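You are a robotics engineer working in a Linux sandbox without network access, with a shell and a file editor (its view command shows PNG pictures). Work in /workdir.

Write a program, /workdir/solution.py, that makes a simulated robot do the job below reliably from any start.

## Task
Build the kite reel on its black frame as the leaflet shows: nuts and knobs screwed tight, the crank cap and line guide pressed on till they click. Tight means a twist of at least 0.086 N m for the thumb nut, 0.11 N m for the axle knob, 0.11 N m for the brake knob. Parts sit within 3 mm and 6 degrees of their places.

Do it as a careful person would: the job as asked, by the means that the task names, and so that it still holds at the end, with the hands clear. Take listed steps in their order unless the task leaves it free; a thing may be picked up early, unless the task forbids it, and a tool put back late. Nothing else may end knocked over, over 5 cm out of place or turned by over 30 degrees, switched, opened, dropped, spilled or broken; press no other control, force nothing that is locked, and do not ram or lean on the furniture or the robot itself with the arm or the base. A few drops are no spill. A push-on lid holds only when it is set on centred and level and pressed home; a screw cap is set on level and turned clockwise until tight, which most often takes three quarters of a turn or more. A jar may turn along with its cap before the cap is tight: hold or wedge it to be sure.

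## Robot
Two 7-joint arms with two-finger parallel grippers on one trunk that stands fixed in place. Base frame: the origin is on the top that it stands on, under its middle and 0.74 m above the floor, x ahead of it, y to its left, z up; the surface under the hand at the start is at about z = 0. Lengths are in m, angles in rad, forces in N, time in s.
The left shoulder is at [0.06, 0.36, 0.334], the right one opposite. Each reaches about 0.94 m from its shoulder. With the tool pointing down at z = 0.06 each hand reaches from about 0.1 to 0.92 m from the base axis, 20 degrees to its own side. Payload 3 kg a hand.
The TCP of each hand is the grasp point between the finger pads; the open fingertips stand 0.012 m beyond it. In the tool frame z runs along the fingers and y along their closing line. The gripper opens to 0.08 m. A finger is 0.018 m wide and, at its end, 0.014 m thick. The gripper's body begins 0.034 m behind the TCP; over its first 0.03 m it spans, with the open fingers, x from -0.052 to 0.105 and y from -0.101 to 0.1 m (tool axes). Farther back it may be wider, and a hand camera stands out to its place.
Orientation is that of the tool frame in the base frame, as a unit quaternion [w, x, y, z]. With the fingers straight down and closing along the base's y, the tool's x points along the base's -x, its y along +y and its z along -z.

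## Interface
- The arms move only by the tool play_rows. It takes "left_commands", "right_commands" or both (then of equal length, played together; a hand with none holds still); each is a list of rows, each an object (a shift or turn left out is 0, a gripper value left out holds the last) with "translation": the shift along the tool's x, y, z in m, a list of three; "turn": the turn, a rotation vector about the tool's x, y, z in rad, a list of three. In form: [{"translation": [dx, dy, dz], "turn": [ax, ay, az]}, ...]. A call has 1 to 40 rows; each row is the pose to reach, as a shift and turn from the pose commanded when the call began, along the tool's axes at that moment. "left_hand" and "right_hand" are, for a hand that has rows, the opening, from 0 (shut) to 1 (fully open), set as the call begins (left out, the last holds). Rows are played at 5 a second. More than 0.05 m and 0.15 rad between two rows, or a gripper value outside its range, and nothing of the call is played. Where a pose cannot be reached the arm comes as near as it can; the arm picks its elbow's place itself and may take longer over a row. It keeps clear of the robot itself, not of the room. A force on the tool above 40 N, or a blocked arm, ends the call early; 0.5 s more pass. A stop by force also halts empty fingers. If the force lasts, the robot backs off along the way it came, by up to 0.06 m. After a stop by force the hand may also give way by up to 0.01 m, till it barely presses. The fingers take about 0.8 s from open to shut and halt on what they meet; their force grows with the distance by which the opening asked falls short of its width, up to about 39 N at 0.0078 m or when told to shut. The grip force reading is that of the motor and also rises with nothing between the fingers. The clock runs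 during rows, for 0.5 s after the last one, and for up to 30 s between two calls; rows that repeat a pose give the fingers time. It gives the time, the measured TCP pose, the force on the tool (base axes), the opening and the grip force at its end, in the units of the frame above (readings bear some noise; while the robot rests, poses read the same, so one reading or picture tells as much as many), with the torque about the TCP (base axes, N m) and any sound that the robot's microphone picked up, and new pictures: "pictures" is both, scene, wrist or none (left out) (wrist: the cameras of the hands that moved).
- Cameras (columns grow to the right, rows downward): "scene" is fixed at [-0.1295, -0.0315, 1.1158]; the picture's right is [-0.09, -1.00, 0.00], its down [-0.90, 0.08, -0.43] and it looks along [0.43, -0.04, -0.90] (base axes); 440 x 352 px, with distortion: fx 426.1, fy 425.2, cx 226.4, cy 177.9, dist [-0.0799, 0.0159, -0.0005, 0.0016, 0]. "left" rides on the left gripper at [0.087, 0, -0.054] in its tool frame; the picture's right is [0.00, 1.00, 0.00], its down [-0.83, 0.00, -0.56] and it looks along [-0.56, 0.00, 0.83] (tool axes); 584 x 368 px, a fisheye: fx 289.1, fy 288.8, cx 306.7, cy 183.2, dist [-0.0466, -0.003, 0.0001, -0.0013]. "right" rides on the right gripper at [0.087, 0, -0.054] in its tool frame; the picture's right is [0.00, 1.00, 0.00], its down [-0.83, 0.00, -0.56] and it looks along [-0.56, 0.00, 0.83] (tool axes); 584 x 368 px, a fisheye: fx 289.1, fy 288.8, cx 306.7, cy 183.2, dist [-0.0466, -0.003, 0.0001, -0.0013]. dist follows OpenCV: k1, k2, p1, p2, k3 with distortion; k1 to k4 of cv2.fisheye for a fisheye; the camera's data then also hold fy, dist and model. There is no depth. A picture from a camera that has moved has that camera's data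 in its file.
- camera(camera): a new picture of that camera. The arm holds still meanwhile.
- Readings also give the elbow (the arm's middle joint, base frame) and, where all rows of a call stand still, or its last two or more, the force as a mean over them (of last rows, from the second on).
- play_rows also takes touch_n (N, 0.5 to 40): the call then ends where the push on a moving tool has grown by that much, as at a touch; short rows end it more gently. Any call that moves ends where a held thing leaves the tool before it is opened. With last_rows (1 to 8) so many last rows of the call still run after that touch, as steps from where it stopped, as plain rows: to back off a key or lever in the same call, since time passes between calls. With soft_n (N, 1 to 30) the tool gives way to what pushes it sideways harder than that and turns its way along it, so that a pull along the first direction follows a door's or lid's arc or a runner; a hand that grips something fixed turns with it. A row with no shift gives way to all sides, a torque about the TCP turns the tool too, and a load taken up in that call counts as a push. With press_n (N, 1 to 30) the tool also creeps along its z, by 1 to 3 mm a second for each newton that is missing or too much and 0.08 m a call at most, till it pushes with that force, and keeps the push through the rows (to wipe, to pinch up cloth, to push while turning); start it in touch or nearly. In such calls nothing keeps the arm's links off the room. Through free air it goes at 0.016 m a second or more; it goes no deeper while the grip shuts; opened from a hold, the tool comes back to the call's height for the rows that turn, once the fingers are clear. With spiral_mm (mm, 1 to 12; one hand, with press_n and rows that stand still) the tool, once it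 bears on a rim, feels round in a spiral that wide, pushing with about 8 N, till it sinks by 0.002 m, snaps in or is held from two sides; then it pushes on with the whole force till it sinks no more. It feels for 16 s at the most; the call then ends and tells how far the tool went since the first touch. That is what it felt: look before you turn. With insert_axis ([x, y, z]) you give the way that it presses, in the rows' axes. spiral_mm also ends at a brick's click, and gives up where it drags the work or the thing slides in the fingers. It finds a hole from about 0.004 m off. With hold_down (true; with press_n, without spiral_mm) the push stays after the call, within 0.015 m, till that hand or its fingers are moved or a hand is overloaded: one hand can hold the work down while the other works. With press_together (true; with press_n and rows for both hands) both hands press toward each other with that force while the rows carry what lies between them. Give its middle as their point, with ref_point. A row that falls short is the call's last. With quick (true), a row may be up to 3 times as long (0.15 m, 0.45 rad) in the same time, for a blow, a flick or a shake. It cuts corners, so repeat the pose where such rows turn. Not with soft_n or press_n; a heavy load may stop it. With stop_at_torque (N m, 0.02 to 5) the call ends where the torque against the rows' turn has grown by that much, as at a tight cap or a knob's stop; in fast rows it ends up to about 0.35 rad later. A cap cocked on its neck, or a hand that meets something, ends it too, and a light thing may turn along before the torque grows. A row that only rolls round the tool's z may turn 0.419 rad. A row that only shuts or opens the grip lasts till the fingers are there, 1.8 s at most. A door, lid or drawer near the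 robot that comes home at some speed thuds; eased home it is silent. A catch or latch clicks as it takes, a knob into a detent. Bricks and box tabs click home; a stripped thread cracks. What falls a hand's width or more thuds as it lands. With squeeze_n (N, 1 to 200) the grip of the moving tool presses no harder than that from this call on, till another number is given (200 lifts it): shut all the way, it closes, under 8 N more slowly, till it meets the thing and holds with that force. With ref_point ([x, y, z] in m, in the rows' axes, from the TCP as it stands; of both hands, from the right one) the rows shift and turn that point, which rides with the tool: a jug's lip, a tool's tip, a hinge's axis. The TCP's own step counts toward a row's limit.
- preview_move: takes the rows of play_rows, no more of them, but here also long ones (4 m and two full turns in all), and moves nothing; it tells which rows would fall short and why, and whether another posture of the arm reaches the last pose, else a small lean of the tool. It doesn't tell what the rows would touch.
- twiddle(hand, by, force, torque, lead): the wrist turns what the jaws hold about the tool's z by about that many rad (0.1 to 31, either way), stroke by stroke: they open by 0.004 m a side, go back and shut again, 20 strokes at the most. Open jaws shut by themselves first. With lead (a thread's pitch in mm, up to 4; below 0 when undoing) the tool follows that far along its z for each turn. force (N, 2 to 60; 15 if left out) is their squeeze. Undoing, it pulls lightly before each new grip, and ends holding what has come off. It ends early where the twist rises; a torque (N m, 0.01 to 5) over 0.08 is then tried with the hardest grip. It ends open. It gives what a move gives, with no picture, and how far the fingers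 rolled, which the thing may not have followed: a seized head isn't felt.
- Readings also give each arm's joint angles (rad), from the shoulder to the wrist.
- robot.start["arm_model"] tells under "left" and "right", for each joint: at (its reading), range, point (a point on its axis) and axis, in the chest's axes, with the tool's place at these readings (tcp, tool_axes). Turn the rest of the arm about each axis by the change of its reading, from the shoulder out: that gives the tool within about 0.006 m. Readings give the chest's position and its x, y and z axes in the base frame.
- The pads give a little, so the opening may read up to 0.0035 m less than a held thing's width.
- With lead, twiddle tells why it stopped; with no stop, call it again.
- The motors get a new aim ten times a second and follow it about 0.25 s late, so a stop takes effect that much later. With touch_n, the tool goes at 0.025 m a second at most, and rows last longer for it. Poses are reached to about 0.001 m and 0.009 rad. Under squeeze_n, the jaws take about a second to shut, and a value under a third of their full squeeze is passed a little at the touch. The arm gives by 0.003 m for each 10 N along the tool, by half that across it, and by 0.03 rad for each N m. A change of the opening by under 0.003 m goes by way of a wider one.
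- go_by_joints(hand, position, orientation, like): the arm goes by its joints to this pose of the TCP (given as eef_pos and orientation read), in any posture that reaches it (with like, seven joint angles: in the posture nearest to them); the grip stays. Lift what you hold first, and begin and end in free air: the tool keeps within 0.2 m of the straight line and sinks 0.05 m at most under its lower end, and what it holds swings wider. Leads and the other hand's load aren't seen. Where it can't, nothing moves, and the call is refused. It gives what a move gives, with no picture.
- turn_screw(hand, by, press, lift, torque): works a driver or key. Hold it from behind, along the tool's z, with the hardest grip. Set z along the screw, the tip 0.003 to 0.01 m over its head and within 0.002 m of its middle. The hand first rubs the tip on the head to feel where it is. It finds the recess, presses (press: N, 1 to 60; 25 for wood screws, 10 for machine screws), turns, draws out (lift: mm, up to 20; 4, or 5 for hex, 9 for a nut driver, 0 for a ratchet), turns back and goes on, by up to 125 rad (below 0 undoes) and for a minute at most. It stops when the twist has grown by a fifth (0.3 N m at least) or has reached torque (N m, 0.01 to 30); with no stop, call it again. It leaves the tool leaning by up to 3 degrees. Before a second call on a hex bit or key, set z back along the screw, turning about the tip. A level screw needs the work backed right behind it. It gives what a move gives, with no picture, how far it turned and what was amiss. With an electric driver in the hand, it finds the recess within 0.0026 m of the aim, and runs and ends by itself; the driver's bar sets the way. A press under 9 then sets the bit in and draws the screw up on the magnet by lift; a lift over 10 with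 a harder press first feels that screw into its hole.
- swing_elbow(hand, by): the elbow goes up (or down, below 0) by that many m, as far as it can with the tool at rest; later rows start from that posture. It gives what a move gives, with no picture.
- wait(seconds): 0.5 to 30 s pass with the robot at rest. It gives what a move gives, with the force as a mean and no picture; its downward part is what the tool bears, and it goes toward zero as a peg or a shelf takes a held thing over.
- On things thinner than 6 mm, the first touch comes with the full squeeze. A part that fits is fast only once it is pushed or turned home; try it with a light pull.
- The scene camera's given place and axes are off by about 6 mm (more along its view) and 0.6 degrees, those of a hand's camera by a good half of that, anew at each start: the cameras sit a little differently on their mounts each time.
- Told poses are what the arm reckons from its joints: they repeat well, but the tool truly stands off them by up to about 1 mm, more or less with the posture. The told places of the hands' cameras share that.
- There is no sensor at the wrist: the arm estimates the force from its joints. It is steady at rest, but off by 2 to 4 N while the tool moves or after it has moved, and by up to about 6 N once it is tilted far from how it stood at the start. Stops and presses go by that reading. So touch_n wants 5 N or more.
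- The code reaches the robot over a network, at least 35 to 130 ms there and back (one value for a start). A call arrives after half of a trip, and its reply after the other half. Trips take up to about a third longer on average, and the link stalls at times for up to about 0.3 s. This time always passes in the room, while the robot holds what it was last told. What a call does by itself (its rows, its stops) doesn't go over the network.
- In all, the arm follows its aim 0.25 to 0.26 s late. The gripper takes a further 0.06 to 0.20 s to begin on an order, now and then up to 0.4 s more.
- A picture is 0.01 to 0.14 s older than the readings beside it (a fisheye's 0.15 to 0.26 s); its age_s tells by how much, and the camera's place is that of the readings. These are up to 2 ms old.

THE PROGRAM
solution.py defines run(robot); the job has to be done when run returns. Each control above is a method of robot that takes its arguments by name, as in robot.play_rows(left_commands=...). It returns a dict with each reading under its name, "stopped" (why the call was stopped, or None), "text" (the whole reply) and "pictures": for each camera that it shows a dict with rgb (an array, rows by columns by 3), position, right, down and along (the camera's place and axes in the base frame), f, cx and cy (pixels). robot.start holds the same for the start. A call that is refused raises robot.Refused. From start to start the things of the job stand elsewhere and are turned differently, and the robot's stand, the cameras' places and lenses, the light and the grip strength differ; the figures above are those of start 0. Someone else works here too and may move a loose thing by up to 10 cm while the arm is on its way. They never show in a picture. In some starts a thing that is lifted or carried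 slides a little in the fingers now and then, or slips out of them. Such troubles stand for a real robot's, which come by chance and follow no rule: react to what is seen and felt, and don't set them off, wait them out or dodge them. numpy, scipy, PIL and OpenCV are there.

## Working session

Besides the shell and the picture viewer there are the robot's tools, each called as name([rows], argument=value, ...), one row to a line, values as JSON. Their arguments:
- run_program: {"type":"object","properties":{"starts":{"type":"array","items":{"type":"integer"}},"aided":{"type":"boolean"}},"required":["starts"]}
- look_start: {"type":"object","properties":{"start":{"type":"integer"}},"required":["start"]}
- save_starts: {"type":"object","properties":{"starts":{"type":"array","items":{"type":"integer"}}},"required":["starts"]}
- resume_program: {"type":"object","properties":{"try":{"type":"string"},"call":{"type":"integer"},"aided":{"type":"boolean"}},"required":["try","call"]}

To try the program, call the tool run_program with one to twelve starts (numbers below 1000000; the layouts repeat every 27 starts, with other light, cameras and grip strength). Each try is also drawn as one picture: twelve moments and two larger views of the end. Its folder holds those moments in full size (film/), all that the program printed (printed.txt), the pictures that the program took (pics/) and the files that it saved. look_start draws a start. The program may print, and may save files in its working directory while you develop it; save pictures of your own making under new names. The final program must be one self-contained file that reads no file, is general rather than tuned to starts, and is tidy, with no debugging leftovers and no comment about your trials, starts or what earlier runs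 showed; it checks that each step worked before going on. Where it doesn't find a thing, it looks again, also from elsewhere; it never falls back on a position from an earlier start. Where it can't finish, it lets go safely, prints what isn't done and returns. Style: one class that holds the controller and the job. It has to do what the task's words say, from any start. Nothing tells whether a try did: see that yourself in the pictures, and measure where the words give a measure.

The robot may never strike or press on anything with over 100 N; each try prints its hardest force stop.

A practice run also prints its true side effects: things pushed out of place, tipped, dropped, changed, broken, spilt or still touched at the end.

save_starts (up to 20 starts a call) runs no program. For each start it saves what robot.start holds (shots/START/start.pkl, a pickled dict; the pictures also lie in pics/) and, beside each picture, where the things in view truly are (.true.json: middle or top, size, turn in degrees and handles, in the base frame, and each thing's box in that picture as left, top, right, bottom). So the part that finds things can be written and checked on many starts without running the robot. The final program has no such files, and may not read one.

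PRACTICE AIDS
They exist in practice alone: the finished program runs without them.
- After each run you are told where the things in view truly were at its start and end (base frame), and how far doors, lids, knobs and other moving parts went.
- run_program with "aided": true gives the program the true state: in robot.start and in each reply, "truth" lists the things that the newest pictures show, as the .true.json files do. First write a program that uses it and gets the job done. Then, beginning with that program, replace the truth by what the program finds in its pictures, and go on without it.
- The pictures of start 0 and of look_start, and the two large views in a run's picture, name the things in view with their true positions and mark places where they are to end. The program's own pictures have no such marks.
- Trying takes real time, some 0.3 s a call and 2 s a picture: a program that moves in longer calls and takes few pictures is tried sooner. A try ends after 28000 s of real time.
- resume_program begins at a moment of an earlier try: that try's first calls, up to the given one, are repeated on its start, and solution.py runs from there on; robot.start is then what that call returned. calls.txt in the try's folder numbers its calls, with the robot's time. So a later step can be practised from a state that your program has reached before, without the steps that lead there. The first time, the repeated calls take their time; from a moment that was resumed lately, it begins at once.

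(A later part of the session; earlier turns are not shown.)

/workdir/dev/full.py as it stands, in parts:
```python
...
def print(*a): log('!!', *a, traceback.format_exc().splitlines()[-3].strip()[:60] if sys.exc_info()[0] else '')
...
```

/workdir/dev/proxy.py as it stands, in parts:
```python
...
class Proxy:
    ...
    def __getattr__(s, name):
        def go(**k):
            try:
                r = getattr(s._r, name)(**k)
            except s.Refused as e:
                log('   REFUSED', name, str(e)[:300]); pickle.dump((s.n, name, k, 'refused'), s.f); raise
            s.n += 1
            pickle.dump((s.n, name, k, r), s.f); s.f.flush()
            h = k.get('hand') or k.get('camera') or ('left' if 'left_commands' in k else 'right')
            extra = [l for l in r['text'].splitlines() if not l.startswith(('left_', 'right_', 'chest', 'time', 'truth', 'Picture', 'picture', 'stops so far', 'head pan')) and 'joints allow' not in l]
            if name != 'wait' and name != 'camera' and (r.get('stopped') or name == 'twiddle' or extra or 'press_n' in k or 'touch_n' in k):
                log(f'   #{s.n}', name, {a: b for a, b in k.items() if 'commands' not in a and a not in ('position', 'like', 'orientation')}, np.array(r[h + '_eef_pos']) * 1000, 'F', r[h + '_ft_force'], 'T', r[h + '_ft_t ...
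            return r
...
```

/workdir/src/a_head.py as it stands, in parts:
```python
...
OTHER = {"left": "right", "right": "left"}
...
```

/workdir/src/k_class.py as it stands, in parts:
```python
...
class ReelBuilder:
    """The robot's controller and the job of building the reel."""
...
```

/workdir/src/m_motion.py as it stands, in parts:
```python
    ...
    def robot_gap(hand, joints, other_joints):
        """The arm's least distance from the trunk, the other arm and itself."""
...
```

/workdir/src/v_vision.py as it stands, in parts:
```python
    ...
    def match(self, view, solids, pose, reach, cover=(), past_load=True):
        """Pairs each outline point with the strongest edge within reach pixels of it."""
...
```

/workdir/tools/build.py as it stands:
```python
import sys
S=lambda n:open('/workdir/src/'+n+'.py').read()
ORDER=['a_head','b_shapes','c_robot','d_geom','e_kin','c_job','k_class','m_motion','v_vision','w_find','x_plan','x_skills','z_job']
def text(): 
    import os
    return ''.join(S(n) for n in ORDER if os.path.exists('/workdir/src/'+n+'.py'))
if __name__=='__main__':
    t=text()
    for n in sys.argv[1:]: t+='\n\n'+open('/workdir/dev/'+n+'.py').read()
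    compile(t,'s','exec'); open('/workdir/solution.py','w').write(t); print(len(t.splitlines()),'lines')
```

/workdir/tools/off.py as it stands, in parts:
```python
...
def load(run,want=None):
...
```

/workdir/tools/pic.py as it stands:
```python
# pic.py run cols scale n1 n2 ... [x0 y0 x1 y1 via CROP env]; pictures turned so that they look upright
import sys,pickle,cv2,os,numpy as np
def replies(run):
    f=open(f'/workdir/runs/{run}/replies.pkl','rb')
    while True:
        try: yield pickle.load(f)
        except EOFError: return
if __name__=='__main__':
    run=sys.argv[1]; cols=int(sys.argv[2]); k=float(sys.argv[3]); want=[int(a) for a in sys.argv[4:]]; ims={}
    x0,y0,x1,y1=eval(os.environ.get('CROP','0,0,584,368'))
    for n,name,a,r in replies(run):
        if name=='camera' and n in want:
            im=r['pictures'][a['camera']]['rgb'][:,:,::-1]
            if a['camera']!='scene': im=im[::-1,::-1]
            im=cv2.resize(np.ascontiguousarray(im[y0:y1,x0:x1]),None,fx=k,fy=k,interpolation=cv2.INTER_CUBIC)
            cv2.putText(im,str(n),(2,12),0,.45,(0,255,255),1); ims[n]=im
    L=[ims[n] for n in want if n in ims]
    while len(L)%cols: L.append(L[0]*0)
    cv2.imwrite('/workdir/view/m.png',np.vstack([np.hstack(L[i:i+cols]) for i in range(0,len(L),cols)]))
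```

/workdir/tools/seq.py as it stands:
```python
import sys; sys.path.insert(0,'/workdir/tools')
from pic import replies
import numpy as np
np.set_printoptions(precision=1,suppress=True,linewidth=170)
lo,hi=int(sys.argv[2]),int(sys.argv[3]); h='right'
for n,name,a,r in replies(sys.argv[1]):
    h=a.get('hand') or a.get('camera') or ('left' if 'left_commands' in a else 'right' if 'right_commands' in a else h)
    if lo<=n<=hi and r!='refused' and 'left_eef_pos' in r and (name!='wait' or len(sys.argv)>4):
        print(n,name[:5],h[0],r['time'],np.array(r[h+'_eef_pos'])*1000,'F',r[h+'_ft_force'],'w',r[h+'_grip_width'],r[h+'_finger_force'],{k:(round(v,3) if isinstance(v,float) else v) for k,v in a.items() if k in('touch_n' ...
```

```bash
cd /workdir/tools; python3 seq.py 027_start0 123 134; echo; python3 seq.py 027_start0 150 160; cd ..; grep -l -E 'LOST|left the tool' runs/*/log.txt; grep -h -E 'left the tool|thud' runs/*/log.txt | cut -c1-260 | head -30; for s in 0 2 14 16; do echo == $s; grep -E '^!!' runs/027_start$s/log.txt | cut -c1-100; done
```

```text
123 play_ l 186.9 [244.6 -64.4  64.5] F [-0.1, -0.3, -0.8] w 0.0338 0.2 {} 
124 play_ l 188.8 [244.  -64.3  30.9] F [1.8, 1.1, 3.0] w 0.0338 0.0 {'touch_n': 10} 
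125 play_ l 190.8 [244.9 -64.5  30.8] F [0.5, 0.7, 1.8] w 0.0191 39.2 {'left_hand': 0.0} 
128 play_ l 193.7 [244.3 -64.   50.9] F [1.1, 0.7, 0.0] w 0.0191 38.7 {} 
129 play_ l 195.5 [244.6 -64.5 170.5] F [1.3, 0.6, 0.0] w 0.0191 38.8 {} 
130 go_by l 199.9 [179.9 -39.9 170. ] F [0.9, 0.9, 0.3] w 0.0 30.4 {} stopped (left hand): the held thing left the tool; the commanded pose 
131 go_by l 201.5 [179.9 -39.9 169.8] F [1.6, -0.3, 0.7] w 0.0 30.6 {} 
132 play_ l 202.5 [180.2 -40.4 119.9] F [1.6, -2.8, 3.6] w 0.0 30.6 {} 
133 play_ l 203.5 [180.2 -39.6 169.7] F [0.8, 1.1, -1.0] w 0.0 30.4 {} 
134 play_ r 205.8 [ 270.4 -773.3  407.9] F [0.7, -1.4, 0.9] w 0.0356 0.1 {'right_hand': 0.45} 

150 play_ r 226.6 [497.8 -65.5  14.7] F [0.5, -0.4, 2.1] w 0.0356 0.0 {'touch_n': 10} 
151 play_ r 228.2 [497.8 -65.5  14.6] F [0.3, -0.2, 2.1] w 0.0202 39.0 {'right_hand': 0.0} 
154 play_ r 230.8 [497.4 -65.4  34.3] F [0.4, -1.8, -0.5] w 0.0202 38.7 {} 
155 play_ r 232.8 [497.6 -65.1 169.7] F [0.0, -1.3, 0.1] w 0.0202 39.0 {} 
156 go_by r 234.7 [179.3 -40.  169.9] F [1.5, -0.5, 0.6] w 0.0202 38.8 {} 
157 play_ r 235.6 [179.5 -40.1 105.2] F [0.8, -1.2, 1.8] w 0.0202 38.8 {} 
160 play_ r 238.6 [179.7 -40.1 170.4] F [0.7, -0.4, -1.6] w 0.0202 39.4 {} 
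runs/015_start0/log.txt
runs/023_start27/log.txt
runs/027_start0/log.txt
runs/027_start14/log.txt
runs/027_start2/log.txt
   #283 go_by_joints {'hand': 'right'} [ 419.6 -375.2  170.4] F [-0.9, -0.7, -1.0] T [0.08, -0.05, -0.12] w 0.0 stopped (right hand): the held thing left the tool; the commanded pose is now the measured one
   #426 play_rows {} [ 314.7 -102.8   82.2] F [-1.5, -5.0, 1.4] T [0.27, -0.04, 0.08] w 0.0 stopped in row 1 (right hand): the held thing left the tool; the commanded pose is now the measured one
   #130 go_by_joints {'hand': 'left'} [179.9 -39.9 170. ] F [0.9, 0.9, 0.3] T [-0.04, -0.03, -0.17] w 0.0 heard: thud | stopped (left hand): the held thing left the tool; the commanded pose is now the measured one
   #171 go_by_joints {'hand': 'right'} [378.9   9.4 177.5] F [0.3, -0.7, 0.5] T [-0.03, 0.07, 0.15] w 0.0 heard: thud | stopped (right hand): the held thing left the tool; the commanded pose is now the measured one
   #1077 play_rows {} [379.8 280.2 143. ] F [-0.5, 0.2, -0.5] T [-0.07, -0.12, -0.03] w 0.0 stopped in row 7 (right hand): the held thing left the tool; the commanded pose is now the measured one
   #1106 go_by_joints {'hand': 'right'} [ 554.5 -438.6  318.9] F [-1.4, 0.3, -1.7] T [0.13, -0.32, -0.04] w 0.0 heard: thud | stopped (right hand): the held thing left the tool; the commanded pose is now the measured one
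   #1165 play_rows {} [440.2 -81.4 170.5] F [0.6, -1.7, -1.9] T [0.04, -0.1, -0.05] w 0.0 stopped in row 7 (left hand): the held thing left the tool; the commanded pose is now the measured one
== 0
!! Trying again: the crank grip slipped out of the fingers. File "solution.py", line 1112, in check_
!! Trying again: the bearing slipped out of the fingers. File "solution.py", line 1112, in check_gri
!! Trying again: the crank flange slid in the fingers. File "solution.py", line 1114, in check_grip
== 2
!! Trying again: the bearing slipped out of the fingers. File "solution.py", line 1112, in check_gri
!! Trying again: the fingers did not get down round the crank flange. File "solution.py", line 1149,
!! Trying again: the fingers did not get down round the crank flange. File "solution.py", line 1149,
!! Trying again: the right arm finds no way to its goal. File "solution.py", line 1044, in approach
== 14
!! Trying again: the crank cap slipped out of the fingers. File "solution.py", line 1112, in check_g
!! Trying again: the spacer slipped out of the fingers. File "solution.py", line 1112, in check_grip
!! Trying again: the studded flange does not go on the axle. File "solution.py", line 1229, in slide
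!! Trying again: the crank flange slid in the fingers. File "solution.py", line 1114, in check_grip
== 16
```

```bash
cd /workdir; grep -v '^   #' runs/027_start0/log.txt | cut -c1-200 | sed -n '121,160p'; for s in 2 14 16; do echo == $s; grep -A22 '== step 0.07' runs/027_start$s/log.txt | cut -c1-250 | grep -v 'fit '; done
```

```text
    fit measure_reel [502] [ 0.27  0.01 -0.28 -1.13] 0.52
  reel right [337.08 -61.25] 182.3 [([0.336, -0.06, 0.052], -179.0)] #502 t686 r603
    fit measure_post [509, 513] [-0.22  0.48 -1.17  0.59] 0.58
  post studs [-0.22  0.48 -1.17  0.  ] #513 t696 r610
 pick crank flange [  400.     200.       0.   -2972.65] right yaw 30 lean 0.0 open 0.048 #513 t696 r610
    fit pick [521, 525] [ 0.13 -0.28 -0.32  7.36] 0.79
    fit seen_in_hand [530] [0.14 0.49 0.   0.  ] 0.62
    in hand [ 0.58 -0.51 18.12] (array([ 0.1 , -0.18, -5.2 ]), 0)
  held [  401.58   200.06    -0.   -2955.83] ([0.402, 0.2, 0.023], -79.0) offset [ 0.43  0.   18.12] seen [ 0.58 -0.51 18.12] w 0.0328 #532 t720 r629
    fit seen_in_hand [536] [0.16 0.24 0.   0.  ] 0.52
    in hand [ 0.56 -0.77 18.12] (array([-0.36,  0.61, -5.1 ]), 0)
  lower to 55.8 foot 77.6
  lower to 55.8 foot 59.9
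    fit measure_fitted [553, 557] [ 0.2  -0.1  -0.29  0.  ] 0.66
  fitted crank flange [ -0.29 657.17] [337.08 -61.25  60.  ] ([0.335, -0.061, 0.083], [0.06, 0.106], -85.0, 0) #557 t748 r662
saved 5 557
== step 0.07 bearing #557 t748 r662
 pick bearing [462.15  -0.95   0.     0.  ] right yaw -135 lean 0.0 open 0.036 #557 t748 r663
    fit pick [565, 569] [-0.2  -0.47 -1.11  0.  ] 0.74
    fit seen_in_hand [578] [0.34 0.51 0.   0.  ] 0.67
    in hand [ 0.32  0.59 15.21] (array([ 0.95, -0.32, 10.1 ]), 180)
  held [461.81  -1.56  -0.     0.  ] ([0.462, -0.001, 0.004], -15.0) offset [ 0.43  0.   15.21] seen [ 0.32  0.59 15.21] w 0.0209 #580 t777 r687
    fit seen_in_hand [590] [ 0.17 -0.46  0.    0.  ] 0.66
    in hand [ 0.26 -0.47 15.21] (array([ 0.99,  0.42, 11.2 ]), 180)
    fit measure_post [586, 590] [-0.42 -0.09  0.19  0.  ] 0.63
  post axle [-1.42 -0.09  0.19  0.  ] #590 t790 r698
  lower to 70.2 foot 76.4
  lower to 70.2 foot 73.1
    fit measure_fitted [610, 614] [ 0.08 -0.14 -1.02  0.  ] 0.75
  fitted bearing [ -1.02 747.45] [337.08 -61.25  70.  ] ([0.334, -0.06, 0.073], [0.07, 0.077], 123.0, 180) #614 t819 r749
saved 6 614
== 2
== step 0.07 bearing #1573 t1934 r1822
 pick bearing [ 413.24 -556.96    0.      0.  ] right yaw -15 lean 0.0 open 0.036 #1573 t1934 r1823
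   #1596 play_rows {'touch_n': 10} [ 413.4 -555.5   14.2] F [-0.3, 0.2, -0.6] T [-0.09, -0.01, -0.13] w 0.036 
    in hand [ 0.07  0.42 14.68] (array([ 1.08,  0.45, 10.11]), 0)
  held [ 413.35 -555.83   -0.      0.  ] ([0.412, -0.555, 0.004], -92.0) offset [-0.46  0.   14.68] seen [ 0.07  0.42 14.68] w 0.0204 #1601 t1968 r1849
    in hand [-0.59  0.64 14.67] (array([ 0.46, -0.11, 10.6 ]), 0)
  post axle [0.   0.69 0.24 0.  ] #1611 t1977 r1862
   #1620 play_rows {'touch_n': 6} [ 335.1 -158.8   91.5] F [-1.1, -1.7, 0.1] T [0.24, 0.07, -0.11] w 0.0204 stopped in row 8 (right hand): TOUCH
  lower to 70.2 foot 76.8
   #1621 play_rows {'press_n': 10, 'spiral_mm': 2} [ 336.  -159.3   88.2] F [0.2, -1.4, 2.8] T [-0.08, -0.12, 0.05] w 0.0204 the right tool went since the first touch: [0.0003, -0.0008, -0.0031] | stopped in row 2 (right hand): it sank and bears agai
   #1623 play_rows {'touch_n': 6} [ 336.  -159.1   88.1] F [-1.3, -0.2, 1.4] T [-0.24, -0.31, -0.06] w 0.0204 stopped in row 2 (right hand): TOUCH
  lower to 70.2 foot 73.4
  fitted bearing [ -1.09 699.64] [ 335.62 -159.73   70.  ] ([0.335, -0.16, 0.073], [0.07, 0.077], -78.0, 0) #1635 t2008 r1928
saved 6 1635
== 14
== step 0.07 bearing #1563 t1907 r1517
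 pick bearing [398.47 -51.94   0.     0.  ] right yaw 45 lean 0.0 open 0.036 #1563 t1907 r1518
   #1581 play_rows {'touch_n': 10} [399.  -51.2  14.1] F [-0.1, 0.5, -0.6] T [0.08, -0.08, -0.02] w 0.0361 
    in hand [ 0.2   0.45 14.86] (array([-0.24,  0.24, 10.3 ]), 1)
  held [398.45 -51.66  -0.     0.  ] ([0.399, -0.051, 0.004], 90.0) offset [ 0.7   0.   14.86] seen [ 0.2   0.45 14.86] w 0.0204 #1586 t1938 r1539
    in hand [ 0.43 -0.12 14.86] (array([-0.48, -0.18, 10.7 ]), 1)
  post axle [-1.82  0.43  0.48  0.  ] #1598 t1952 r1554
   #1603 play_rows {'touch_n': 6} [284.7 190.9  89.2] F [-0.8, 0.2, 0.2] T [0.12, -0.18, 0.01] w 0.0204 stopped in row 9 (right hand): TOUCH
  lower to 70.5 foot 74.3
  fitted bearing [  0.79 574.2 ] [285.08 189.43  70.  ] ([0.284, 0.191, 0.078], [0.071, 0.084], 45.0, 12) #1615 t1969 r1574
saved 6 1615
== 16
== step 0.07 bearing #469 t631 r506
 pick bearing [416.63  29.56   0.     0.  ] right yaw 15 lean 0.0 open 0.029 #469 t631 r506
   #483 play_rows {'touch_n': 10} [416.4  30.   14.6] F [-0.3, -0.9, -0.7] T [0.04, 0.14, -0.1] w 0.0291 
    in hand [-0.15 -0.93 14.95] (array([-0.06, -0.95, 10.4 ]), 1)
  held [416.34  29.78  -0.     0.  ] ([0.417, 0.029, 0.004], 1.0) offset [ 0.38  0.   14.95] seen [-0.15 -0.93 14.95] w 0.0204 #488 t654 r523
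    in hand [-0.28 -1.15 14.95] (array([-0.72, -0.22, 10.9 ]), 1)
  post axle [-0.39  0.2   0.43  0.  ] #498 t662 r533
   #507 play_rows {'touch_n': 6} [284.7  89.7  89.3] F [-0.8, 1.1, 1.7] T [-0.1, 0.29, -0.33] w 0.0204 stopped in row 9 (right hand): TOUCH
  lower to 70.4 foot 74.3
  fitted bearing [  0.98 464.23] [284.7   88.52  70.  ] ([0.285, 0.089, 0.078], [0.071, 0.084], -20.0, 11) #519 t683 r553
saved 6 519
```

```bash
cd /workdir; grep -B14 -A3 'did not get down' runs/027_start2/log.txt | cut -c1-250 | grep -v 'fit ' | tail -22; grep -B3 -A3 'finds no way' runs/027_start2/log.txt | cut -c1-200; echo; grep -B22 -A1 'does not go on' runs/027_start14/log.txt | cut -c1-330 | grep -v 'fit '
```

```text
   #1382 play_rows {'touch_n': 6} [ 349.9 -110.6   60.7] F [-1.8, -0.2, 2.8] T [-0.1, -0.33, 0.06] w 0.0132 
  lower to 31.8 foot 33.9
  fitted spool [  0.19 941.11] [ 335.22 -160.03   34.  ] ([0.336, -0.159, 0.047], [0.034, 0.06], -36.0, 0) #1394 t1657 r1336
saved 4 1394
== step 4 crank flange #1394 t1657 r1336
  reel right [ 336.53 -159.36] 176.4 [([0.335, -0.159, 0.052], -63.0)] #1402 t1674 r1347
  post studs [ 0.13  0.22 -1.01  0.  ] #1413 t1683 r1353
 pick crank flange [ 339.22 -453.01   -0.     20.  ] right yaw -165 lean 0.0 open 0.048 #1413 t1683 r1353
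   #1419 play_rows {} [ 316.1 -458.8  156.2] F [-1.2, -0.9, 0.1] T [0.03, 0.05, -0.14] w 0.0478 right hand out of reach, approached as far as the arm can: row 1 (row 1: the arm would meet the robot's body; short by 0.006 m and 0.0 rad)
   #1434 play_rows {'touch_n': 10} [ 339.  -452.4   70.6] F [0.5, -1.1, 0.4] T [0.15, 0.03, 0.0] w 0.0478 right hand out of reach, approached as far as the arm can: row 1 (row 1: joint 4 at its end (1 is at the shoulder); short by 0.014 m and 0.0 rad
!! Trying again: the fingers did not get down round the crank flange. File "solution.py", line 1149, in pick
== step 4 crank flange #1435 t1709 r1370
  reel right [ 336.56 -159.34] 176.6 [([0.335, -0.159, 0.052], -63.0)] #1439 t1718 r1377
  post studs [-0.77  0.16 -0.54  0.  ] #1450 t1730 r1385
 pick crank flange [ 338.74 -452.2    -0.     15.12] right yaw -45 lean 0.0 open 0.048 #1450 t1730 r1385
   #1468 play_rows {'touch_n': 10} [ 339.2 -452.3   71.2] F [-1.0, -0.9, 0.8] T [0.08, -0.11, 0.09] w 0.0478 right hand out of reach, approached as far as the arm can: row 1 (row 1: joint 4 at its end (1 is at the shoulder); short by 0.015 m and 0.0 
!! Trying again: the fingers did not get down round the crank flange. File "solution.py", line 1149, in pick
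== step 4 crank flange #1469 t1751 r1400
  reel right [ 336.63 -159.13] 176.4 [([0.335, -0.159, 0.052], -63.0)] #1473 t1757 r1406
    fit seen_in_hand [1501] [-0.1   0.47  0.    0.  ] 0.72
    in hand [-0.88  0.97 18.1 ] (array([ 0.21, -0.09, -5.2 ]), 0)
  held [ 339.23 -452.02   -0.     25.33] ([0.339, -0.451, 0.023], 91.0) offset [-0.58  0.   18.1 ] seen [-0.88  0.97 18.1 ] w 0.0331 #1503 t1798 r1433
!! Trying again: the right arm finds no way to its goal. File "solution.py", line 1044, in approach
 put aside #1504 t1809 r1449
   #1510 play_rows {'touch_n': 6} [340.4 120.9  24.1] F [-1.7, -0.8, 0.5] T [0.03, -0.04, -0.24] w 0.0322 stopped in row 5 (right hand): TOUCH
  lower to -4.0 foot 6.0

 put aside #1195 t1420 r1119
   #1201 play_rows {'touch_n': 6} [240.8 599.6  30. ] F [0.0, -1.7, -1.2] T [0.0, 0.04, -0.03] w 0.0333 stopped in row 5 (left hand): TOUCH
  lower to -4.0 foot 3.5
  post axle [-0.57  0.01  0.83  0.  ] #1216 t1446 r1137
 pick studded flange [  240.     600.       0.   -1048.91] left yaw 0 lean 0.0 open 0.041 #1216 t1446 r1137
   #1237 play_rows {'touch_n': 10} [239.4 599.9  25.6] F [2.0, -1.9, -1.1] T [0.08, 0.17, 0.03] w 0.0412 
    in hand [ 0.02  0.36 24.93] (array([-0.59,  0.06,  3.6 ]), 0)
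  held [  239.37   599.63     0.   -1121.59] ([0.24, 0.6, 0.022], 26.0) offset [ 0.1   0.   24.93] seen [ 0.02  0.36 24.93] w 0.0336 #1242 t1476 r1158
    in hand [-0.11  0.62 24.93] (array([-0.99,  0.02,  4.4 ]), 0)
   #1250 play_rows {'touch_n': 6} [284.8 190.   79. ] F [0.7, -1.8, 2.9] T [0.11, -0.15, 0.04] w 0.0336 left hand out of reach, approached as far as the arm can: row 15 (row 15: the arm would meet the robot's body; short by 0.004 m and 0.0 rad)
  lower to 29.8 foot 54.1
   #1251 play_rows {'press_n': 10, 'spiral_mm': 2} [284.9 190.   79.1] F [0.4, -1.1, 2.8] T [-0.01, -0.05, 0.08] w 0.0336 left hand out of reach, approached as far as the arm can: row 1, 2 (row 1: the arm would meet the robot's body; short by 0.0 m and 0.0 rad)
   #1253 play_rows {'touch_n': 6} [284.8 190.2  78.8] F [0.8, -1.3, 2.0] T [-0.07, -0.01, 0.07] w 0.0336 left hand out of reach, approached as far as the arm can: row 2 (row 2: the arm would meet the robot's body; short by 0.005 m and 0.0 rad)
  lower to 29.8 foot 53.9
   #1254 play_rows {'press_n': 10, 'spiral_mm': 3} [284.8 190.2  78.8] F [1.4, -1.3, 1.4] T [-0.06, 0.08, 0.01] w 0.0336 left hand out of reach, approached as far as the arm can: row 1, 2 (row 1: the arm would meet the robot's body; short by 0.0 m and 0.0 rad)
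   #1256 play_rows {'touch_n': 6} [284.6 190.3  79.6] F [2.0, -1.9, 1.0] T [0.21, 0.12, 0.02] w 0.0336 left hand out of reach, approached as far as the arm can: row 2 (row 2: the arm would meet the robot's body; short by 0.005 m and 0.0 rad)
  lower to 29.8 foot 54.7
   #1257 play_rows {'press_n': 10, 'spiral_mm': 4} [284.7 190.2  76.7] F [0.8, -0.1, 0.0] T [0.07, -0.11, 0.01] w 0.0336 left hand out of reach, approached as far as the arm can: row 1, 2 (row 1: the arm would meet the robot's body; short by 0.0 m and 0.0 rad)
!! Trying again: the studded flange does not go on the axle. File "solution.py", line 1229, in slide_on
 put aside #1259 t1533 r1213
```

```bash
cd /workdir; cat > tools/slides.py <<'E'
import re,sys,numpy as np
for f in sys.argv[1:]:
    first=None
    for l in open(f):
        if l.startswith(' pick'): kind=l[6:].split('[')[0]; first=None
        m=re.match(r'    in hand \[(.*?)\] (?:\(array\(\[(.*?)\]\), (\d+)\))?',l)
        if m:
            o=np.array(m[1].split(),float); t=np.array(m[2].split(','),float) if m[2] else o*np.nan
            if first is None: first=o,t,m[3]
            else: print(f[5:16],kind,'seen',(o-first[0]).round(1),'true',(t-first[1]).round(1),first[2],m[3])
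E
python3 tools/slides.py runs/027*/log.txt; cd tools; python3 - <<'E'
from pic import replies
import numpy as np
np.set_printoptions(precision=2,suppress=True,linewidth=170)
last=None
for n,name,a,r in replies('027_start14'):
    if n>112: break
    if r=='refused': print(n,a['hand'],np.array(a['position']),np.array(a['like']),'from',np.array(last[a['hand']+'_joint angles']),'other',np.array(last[('left' if a['hand']=='right' else 'right')+'_joint angles']))
    elif 'left_eef_pos' in r: last=r
E
```

```text
027_start0/ spacer  seen [ 0.2 -0.2  0. ] true [-0.   0.8  0.1] 0 0
027_start0/ studded flange  seen [ 0.1 -0.2  0. ] true [-0.2 -0.1  0.8] 0 0
027_start0/ bearing  seen [-0. -0. -0.] true [ 0.4 -0.3  0.8] 0 0
027_start0/ spool  seen [-0.2 -0.1  0. ] true [-0.7 -0.4  0.4] 0 0
027_start0/ crank flange  seen [-1.  -1.2  0. ] true [-0.5 -0.2 -0.3] 0 0
027_start0/ crank flange  seen [-0.  -0.3  0. ] true [-0.5  0.8  0.1] 0 0
027_start0/ bearing  seen [-0.1 -1.1  0. ] true [0.  0.7 1.1] 180 180
027_start14 spacer  seen [-0.1 -0.2  0. ] true [-0.1 -0.4  0. ] 180 180
027_start14 studded flange  seen [-0.1  0.3  0. ] true [-0.4 -0.   0.8] 0 0
027_start14 studded flange  seen [-0.5  0.1  0. ] true [-0.7  1.5  0.6] 0 0
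027_start14 bearing  seen [0.2 0.6 0. ] true [-0.4  0.2  0.9] 0 0
027_start14 spool  seen [ 0.  -0.4  0. ] true [-0.8 -0.   0.3] 0 0
027_start14 crank flange  seen [-3.6  0.9  0. ] true [-3.2  0.1 -0.1] 0 11
027_start14 crank flange  seen [-1.   0.9  0. ] true [-1.1  1.8 -0.1] 0 0
027_start14 bearing  seen [ 0.2 -0.6  0. ] true [-0.2 -0.4  0.4] 1 1
027_start16 spacer  seen [-0.4 -0.2  0. ] true [ 0.1  0.6 -0.3] 0 0
027_start16 studded flange  seen [ 0.6 -0.4  0. ] true [0.7 0.4 1.8] 0 0
027_start16 bearing  seen [-0.5 -0.4  0. ] true [0.8 0.4 0.2] 0 0
027_start16 spool  seen [ 0.5  0.2 -0. ] true [-0.2 -0.6 -0.3] 0 0
027_start16 crank flange  seen [ 0.3 -0.2  0. ] true [ 0.4  0.7 -0.4] 0 0
027_start16 bearing  seen [-0.1 -0.2  0. ] true [-0.7  0.7  0.5] 1 1
027_start2/ spacer  seen [-0.   0.7  0. ] true [-0.1  0.2 -0.3] 0 0
027_start2/ studded flange  seen [ 0.4 -0.  -0. ] true [-0.6 -0.4  2.2] 0 1
027_start2/ bearing  seen [-0.1 -0.3  0. ] true [-0.1 -0.8  0.5] 0 0
027_start2/ spool  seen [ 0.  -0.1  0. ] true [-0.2 -0.6 -0.6] 0 0
027_start2/ crank flange  seen [0.5 0.8 0. ] true [ 0.4  0.9 -0.1] 0 0
027_start2/ bearing  seen [-0.7  0.2 -0. ] true [-0.6 -0.6  0.5] 0 0
97 left [0.28 0.19 0.17] [ 1.59 -1.08 -1.23  2.98 -1.16  1.14 -0.15] from [ 1.01 -0.67 -0.56  2.9  -0.42  1.04  0.08] other [-1.1  -0.3   0.    2.2  -0.    1.24 -0.3 ]
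97 left [0.28 0.19 0.17] [ 1.59 -1.08 -1.23  2.98 -1.16  1.14 -0.15] from [ 1.01 -0.67 -0.56  2.9  -0.42  1.04  0.08] other [-1.1  -0.3   0.    2.2  -0.    1.24 -0.3 ]
99 left [0.28 0.19 0.17] [ 1.59 -1.08 -1.23  2.98 -1.16  1.14 -0.15] from [ 1.22 -0.78 -0.57  2.78 -0.54  1.1  -0.13] other [-1.1  -0.3   0.    2.2  -0.    1.24 -0.3 ]
99 left [0.28 0.19 0.17] [ 1.59 -1.08 -1.23  2.98 -1.16  1.14 -0.15] from [ 1.22 -0.78 -0.57  2.78 -0.54  1.1  -0.13] other [-1.1  -0.3   0.    2.2  -0.    1.24 -0.3 ]
99 left [0.28 0.19 0.17] [ 1.58 -1.06 -1.22  2.98 -1.14  1.12 -3.3 ] from [ 1.22 -0.78 -0.57  2.78 -0.54  1.1  -0.13] other [-1.1  -0.3   0.    2.2  -0.    1.24 -0.3 ]
101 left [0.28 0.19 0.17] [ 1.58 -1.06 -1.22  2.98 -1.14  1.12 -3.3 ] from [ 1.24 -0.78 -0.59  2.78 -0.55  1.1  -2.52] other [-1.1  -0.3   0.    2.2  -0.    1.24 -0.3 ]
101 left [0.28 0.19 0.17] [ 1.58 -1.06 -1.22  2.98 -1.14  1.12 -3.3 ] from [ 1.24 -0.78 -0.59  2.78 -0.55  1.1  -2.52] other [-1.1  -0.3   0.    2.2  -0.    1.24 -0.3 ]
103 left [0.28 0.19 0.17] [ 1.58 -1.06 -1.22  2.98 -1.14  1.12 -3.3 ] from [ 1.25 -0.79 -0.59  2.77 -0.56  1.1  -3.12] other [-1.1  -0.3   0.    2.2  -0.    1.24 -0.3 ]
103 left [0.28 0.19 0.17] [ 1.58 -1.06 -1.22  2.98 -1.14  1.12 -3.3 ] from [ 1.25 -0.79 -0.59  2.77 -0.56  1.1  -3.12] other [-1.1  -0.3   0.    2.2  -0.    1.24 -0.3 ]
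```

```bash
cd /workdir/tools; cat > jseq.py <<'E'
import sys
from off import *
lo,hi=int(sys.argv[2]),int(sys.argv[3]); h='right'
for n,name,a,r in replies(sys.argv[1]):
    if n>hi: break
    h=a.get('hand') or a.get('camera') or ('left' if 'left_commands' in a else 'right' if 'right_commands' in a else h)
    if lo<=n and r=='refused': print(n,'REFUSED',h,np.array(a['position'])*1000,np.array(a['like']))
    elif lo<=n and 'left_eef_pos' in r and name!='wait':
        q=np.array(r[h+'_joint angles']); o=np.array(r[OTHER[h]+'_joint angles'])
        print(n,name[:5],h[0],(np.array(r[h+'_eef_pos'])*1000).round(),q,'like' if 'like' in a else '',np.array(a.get('like',[])),'gap',round(ReelBuilder.robot_gap(h,q,o),3),'SHORT' if 'out of reach' in r['text'] else '')
E
python3 jseq.py 027_start2 1414 1434;  python3 jseq.py 027_start2 1451 1468; python3 jseq.py 027_start2 1484 1506; python3 jseq.py 027_start14 1243 1250; python3 -c "
import pickle;print(pickle.load(open('/workdir/shots/0/start.pkl','rb'))['arm_model']['left']['range'])"
```

```text
1414 play_ r [ 337. -159.  121.] [ 0.65 -0.13 -0.03  2.91 -0.01  0.36  0.45]  [] gap 0.143 
1415 play_ r [ 336. -159.  170.] [ 0.65 -0.31 -0.02  2.9  -0.01  0.55  0.46]  [] gap 0.14 
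1416 go_by r [ 340. -453.  170.] [ 0.45 -0.71 -0.99  2.98 -0.85  0.81 -3.15] like [ 0.44 -0.71 -0.98  2.98 -0.85  0.81 -3.15] gap 0.074 
1417 play_ r [ 340. -453.  137.] [ 0.51 -0.55 -1.1   2.99 -0.9   0.64 -3.13]  [] gap 0.068 
1418 play_ r [ 339. -453.  156.] [ 0.46 -0.65 -1.03  2.99 -0.87  0.74 -3.14]  [] gap 0.07 
1419 play_ r [ 316. -459.  156.] [ 0.41 -0.8  -1.09  3.03 -1.    0.85 -3.12]  [] gap 0.054 SHORT
1422 play_ r [ 346. -451.  156.] [ 0.56 -0.7  -1.12  2.96 -0.95  0.8  -3.07]  [] gap 0.076 
1423 play_ r [ 346. -451.   76.] [ 1.07 -0.11 -1.57  2.99 -0.62  0.19 -3.29]  [] gap 0.06 
1426 play_ r [ 344. -451.   76.] [ 1.06 -0.11 -1.56  2.99 -0.62  0.19 -3.29]  [] gap 0.06 
1427 play_ r [ 342. -451.   75.] [ 1.05 -0.11 -1.56  3.   -0.63  0.18 -3.28]  [] gap 0.057 
1428 play_ r [ 339. -452.   76.] [ 0.98 -0.1  -1.49  3.01 -0.63  0.17 -3.28]  [] gap 0.055 
1429 play_ r [ 340. -452.   76.] [ 0.99 -0.1  -1.5   3.   -0.63  0.18 -3.29]  [] gap 0.056 
1430 play_ r [ 339. -452.   76.] [ 0.99 -0.1  -1.5   3.   -0.63  0.18 -3.29]  [] gap 0.056 
1431 play_ r [ 339. -453.   76.] [ 0.96 -0.11 -1.48  3.   -0.64  0.18 -3.28]  [] gap 0.056 
1432 play_ r [ 338. -452.   76.] [ 0.95 -0.11 -1.47  3.   -0.65  0.18 -3.28]  [] gap 0.055 
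1433 play_ r [ 339. -453.   76.] [ 0.96 -0.11 -1.48  3.   -0.64  0.18 -3.28]  [] gap 0.056 
1434 play_ r [ 339. -452.   71.] [ 1.25 -0.06 -1.71  3.02 -0.45  0.13 -3.41]  [] gap 0.052 SHORT
1451 play_ r [ 337. -159.  121.] [ 0.65 -0.13 -0.03  2.91 -0.01  0.36 -1.65]  [] gap 0.134 
1452 play_ r [ 337. -160.  171.] [ 0.65 -0.31 -0.03  2.9  -0.02  0.55 -1.64]  [] gap 0.132 
1453 go_by r [ 339. -452.  170.] [ 0.41 -0.68 -0.94  2.99 -0.81  0.78  1.02] like [ 0.45 -0.72 -1.    2.98 -0.86  0.82  1.05] gap 0.073 
1454 play_ r [ 338. -452.  136.] [ 0.46 -0.52 -1.03  3.   -0.85  0.6   1.03]  [] gap 0.066 
1455 play_ r [ 339. -452.  101.] [ 0.61 -0.3  -1.19  3.   -0.84  0.38  1.03]  [] gap 0.062 
1456 play_ r [ 374. -488.  102.] [ 0.86 -0.2  -1.41  2.88 -0.6   0.35  0.81]  [] gap 0.094 
1459 play_ r [ 338. -452.  101.] [ 0.58 -0.29 -1.15  3.   -0.82  0.36  1.01]  [] gap 0.062 
1460 play_ r [ 339. -452.   77.] [ 0.88 -0.09 -1.37  3.01 -0.55  0.17  0.84]  [] gap 0.054 
1463 play_ r [ 339. -452.   76.] [ 0.9  -0.08 -1.38  3.02 -0.53  0.16  0.82]  [] gap 0.053 
1464 play_ r [ 339. -452.   76.] [ 0.9  -0.08 -1.38  3.02 -0.53  0.16  0.82]  [] gap 0.053 
1465 play_ r [ 339. -452.   76.] [ 0.9  -0.08 -1.38  3.02 -0.53  0.16  0.82]  [] gap 0.053 
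1466 play_ r [ 340. -451.   76.] [ 0.91 -0.08 -1.39  3.01 -0.51  0.16  0.81]  [] gap 0.053 
1467 play_ r [ 339. -452.   76.] [ 0.9  -0.08 -1.38  3.02 -0.53  0.16  0.81]  [] gap 0.053 
1468 play_ r [ 339. -452.   71.] [ 1.1  -0.04 -1.52  3.03 -0.3   0.12  0.66]  [] gap 0.049 SHORT
1485 play_ r [ 337. -159.  121.] [ 0.62 -0.13  0.01  2.91  0.    0.36 -1.64]  [] gap 0.134 
1486 play_ r [ 337. -159.  170.] [ 0.62 -0.31  0.01  2.9   0.    0.55 -1.64]  [] gap 0.132 
1487 go_by r [ 339. -452.  170.] [ 0.41 -0.69 -0.95  2.99 -0.82  0.78  1.02] like [ 0.45 -0.72 -0.99  2.98 -0.86  0.82  1.05] gap 0.072 
1488 play_ r [ 339. -452.  137.] [ 0.46 -0.52 -1.04  3.   -0.85  0.6   1.03]  [] gap 0.067 
1489 play_ r [ 339. -452.  101.] [ 0.6  -0.29 -1.17  3.   -0.81  0.37  1.01]  [] gap 0.063 
1490 play_ r [ 374. -487.  102.] [ 0.87 -0.21 -1.42  2.88 -0.61  0.36  0.83]  [] gap 0.094 
1493 play_ r [ 339. -452.  102.] [ 0.59 -0.29 -1.17  3.   -0.82  0.37  1.02]  [] gap 0.062 
1494 play_ r [ 339. -452.   76.] [ 0.91 -0.09 -1.4   3.01 -0.54  0.17  0.83]  [] gap 0.054 
1497 play_ r [ 339. -452.   76.] [ 0.9  -0.09 -1.39  3.01 -0.54  0.17  0.84]  [] gap 0.053 
1498 play_ r [ 339. -451.   18.] [ 0.16  0.33 -0.16  2.81  1.39  0.05 -0.6 ]  [] gap 0.124 
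1499 play_ r [ 339. -451.   18.] [ 0.16  0.33 -0.16  2.81  1.4   0.05 -0.6 ]  [] gap 0.124 
1502 play_ r [ 339. -451.   37.] [ 0.27  0.22 -0.3   2.9   1.1   0.07 -0.34]  [] gap 0.128 
1503 play_ r [ 339. -452.  170.] [ 1.78  1.21 -1.83  2.93  1.24  1.27 -0.36]  [] gap 0.047 
1504 play_ r [ 340. -452.  210.] [ 1.79  1.26 -1.97  2.9   1.11  1.36 -0.34]  [] gap 0.038 
1505 go_by r [340. 121. 170.] [ 1.97  0.43 -0.94  2.17  0.51  0.78  1.74] like [ 1.96  0.43 -0.93  2.17  0.49  0.78  1.75] gap 0.071 
1506 play_ r [340. 120. 108.] [ 1.85  0.55 -0.8   2.16  0.64  0.68  1.65]  [] gap 0.041 
1243 go_by l [346. 402. 178.] [ 0.6  -0.78 -0.97  2.99 -0.86  0.86  0.4 ] like [ 0.64 -0.81 -1.02  2.99 -0.91  0.9   0.43] gap 0.071 
1244 go_by l [284. 190. 170.] [ 1.53 -0.96 -1.16  2.99 -1.07  1.03  1.37] like [ 1.56 -1.03 -1.2   2.98 -1.12  1.09  1.4 ] gap 0.064 
1245 play_ l [285. 190. 131.] [ 1.46 -0.59 -1.13  3.02 -0.98  0.64  1.29]  [] gap 0.056 
1248 play_ l [285. 191. 119.] [ 1.44 -0.46 -1.1   3.03 -0.93  0.52  1.25]  [] gap 0.054 
1249 play_ l [285. 190. 118.] [ 1.45 -0.46 -1.1   3.03 -0.92  0.52  1.25]  [] gap 0.056 
1250 play_ l [285. 190.  79.] [ 1.68 -0.14 -1.26  3.03 -0.73  0.2   1.14]  [] gap 0.05 SHORT
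[[-2.86234, 2.86234], [-1.72788, 1.72788], [-2.86234, 2.86234], [0.10472, 3.03687], [-2.86234, 2.86234], [-0.57596, 3.12414], [-3.64774, 2.07694]]
```

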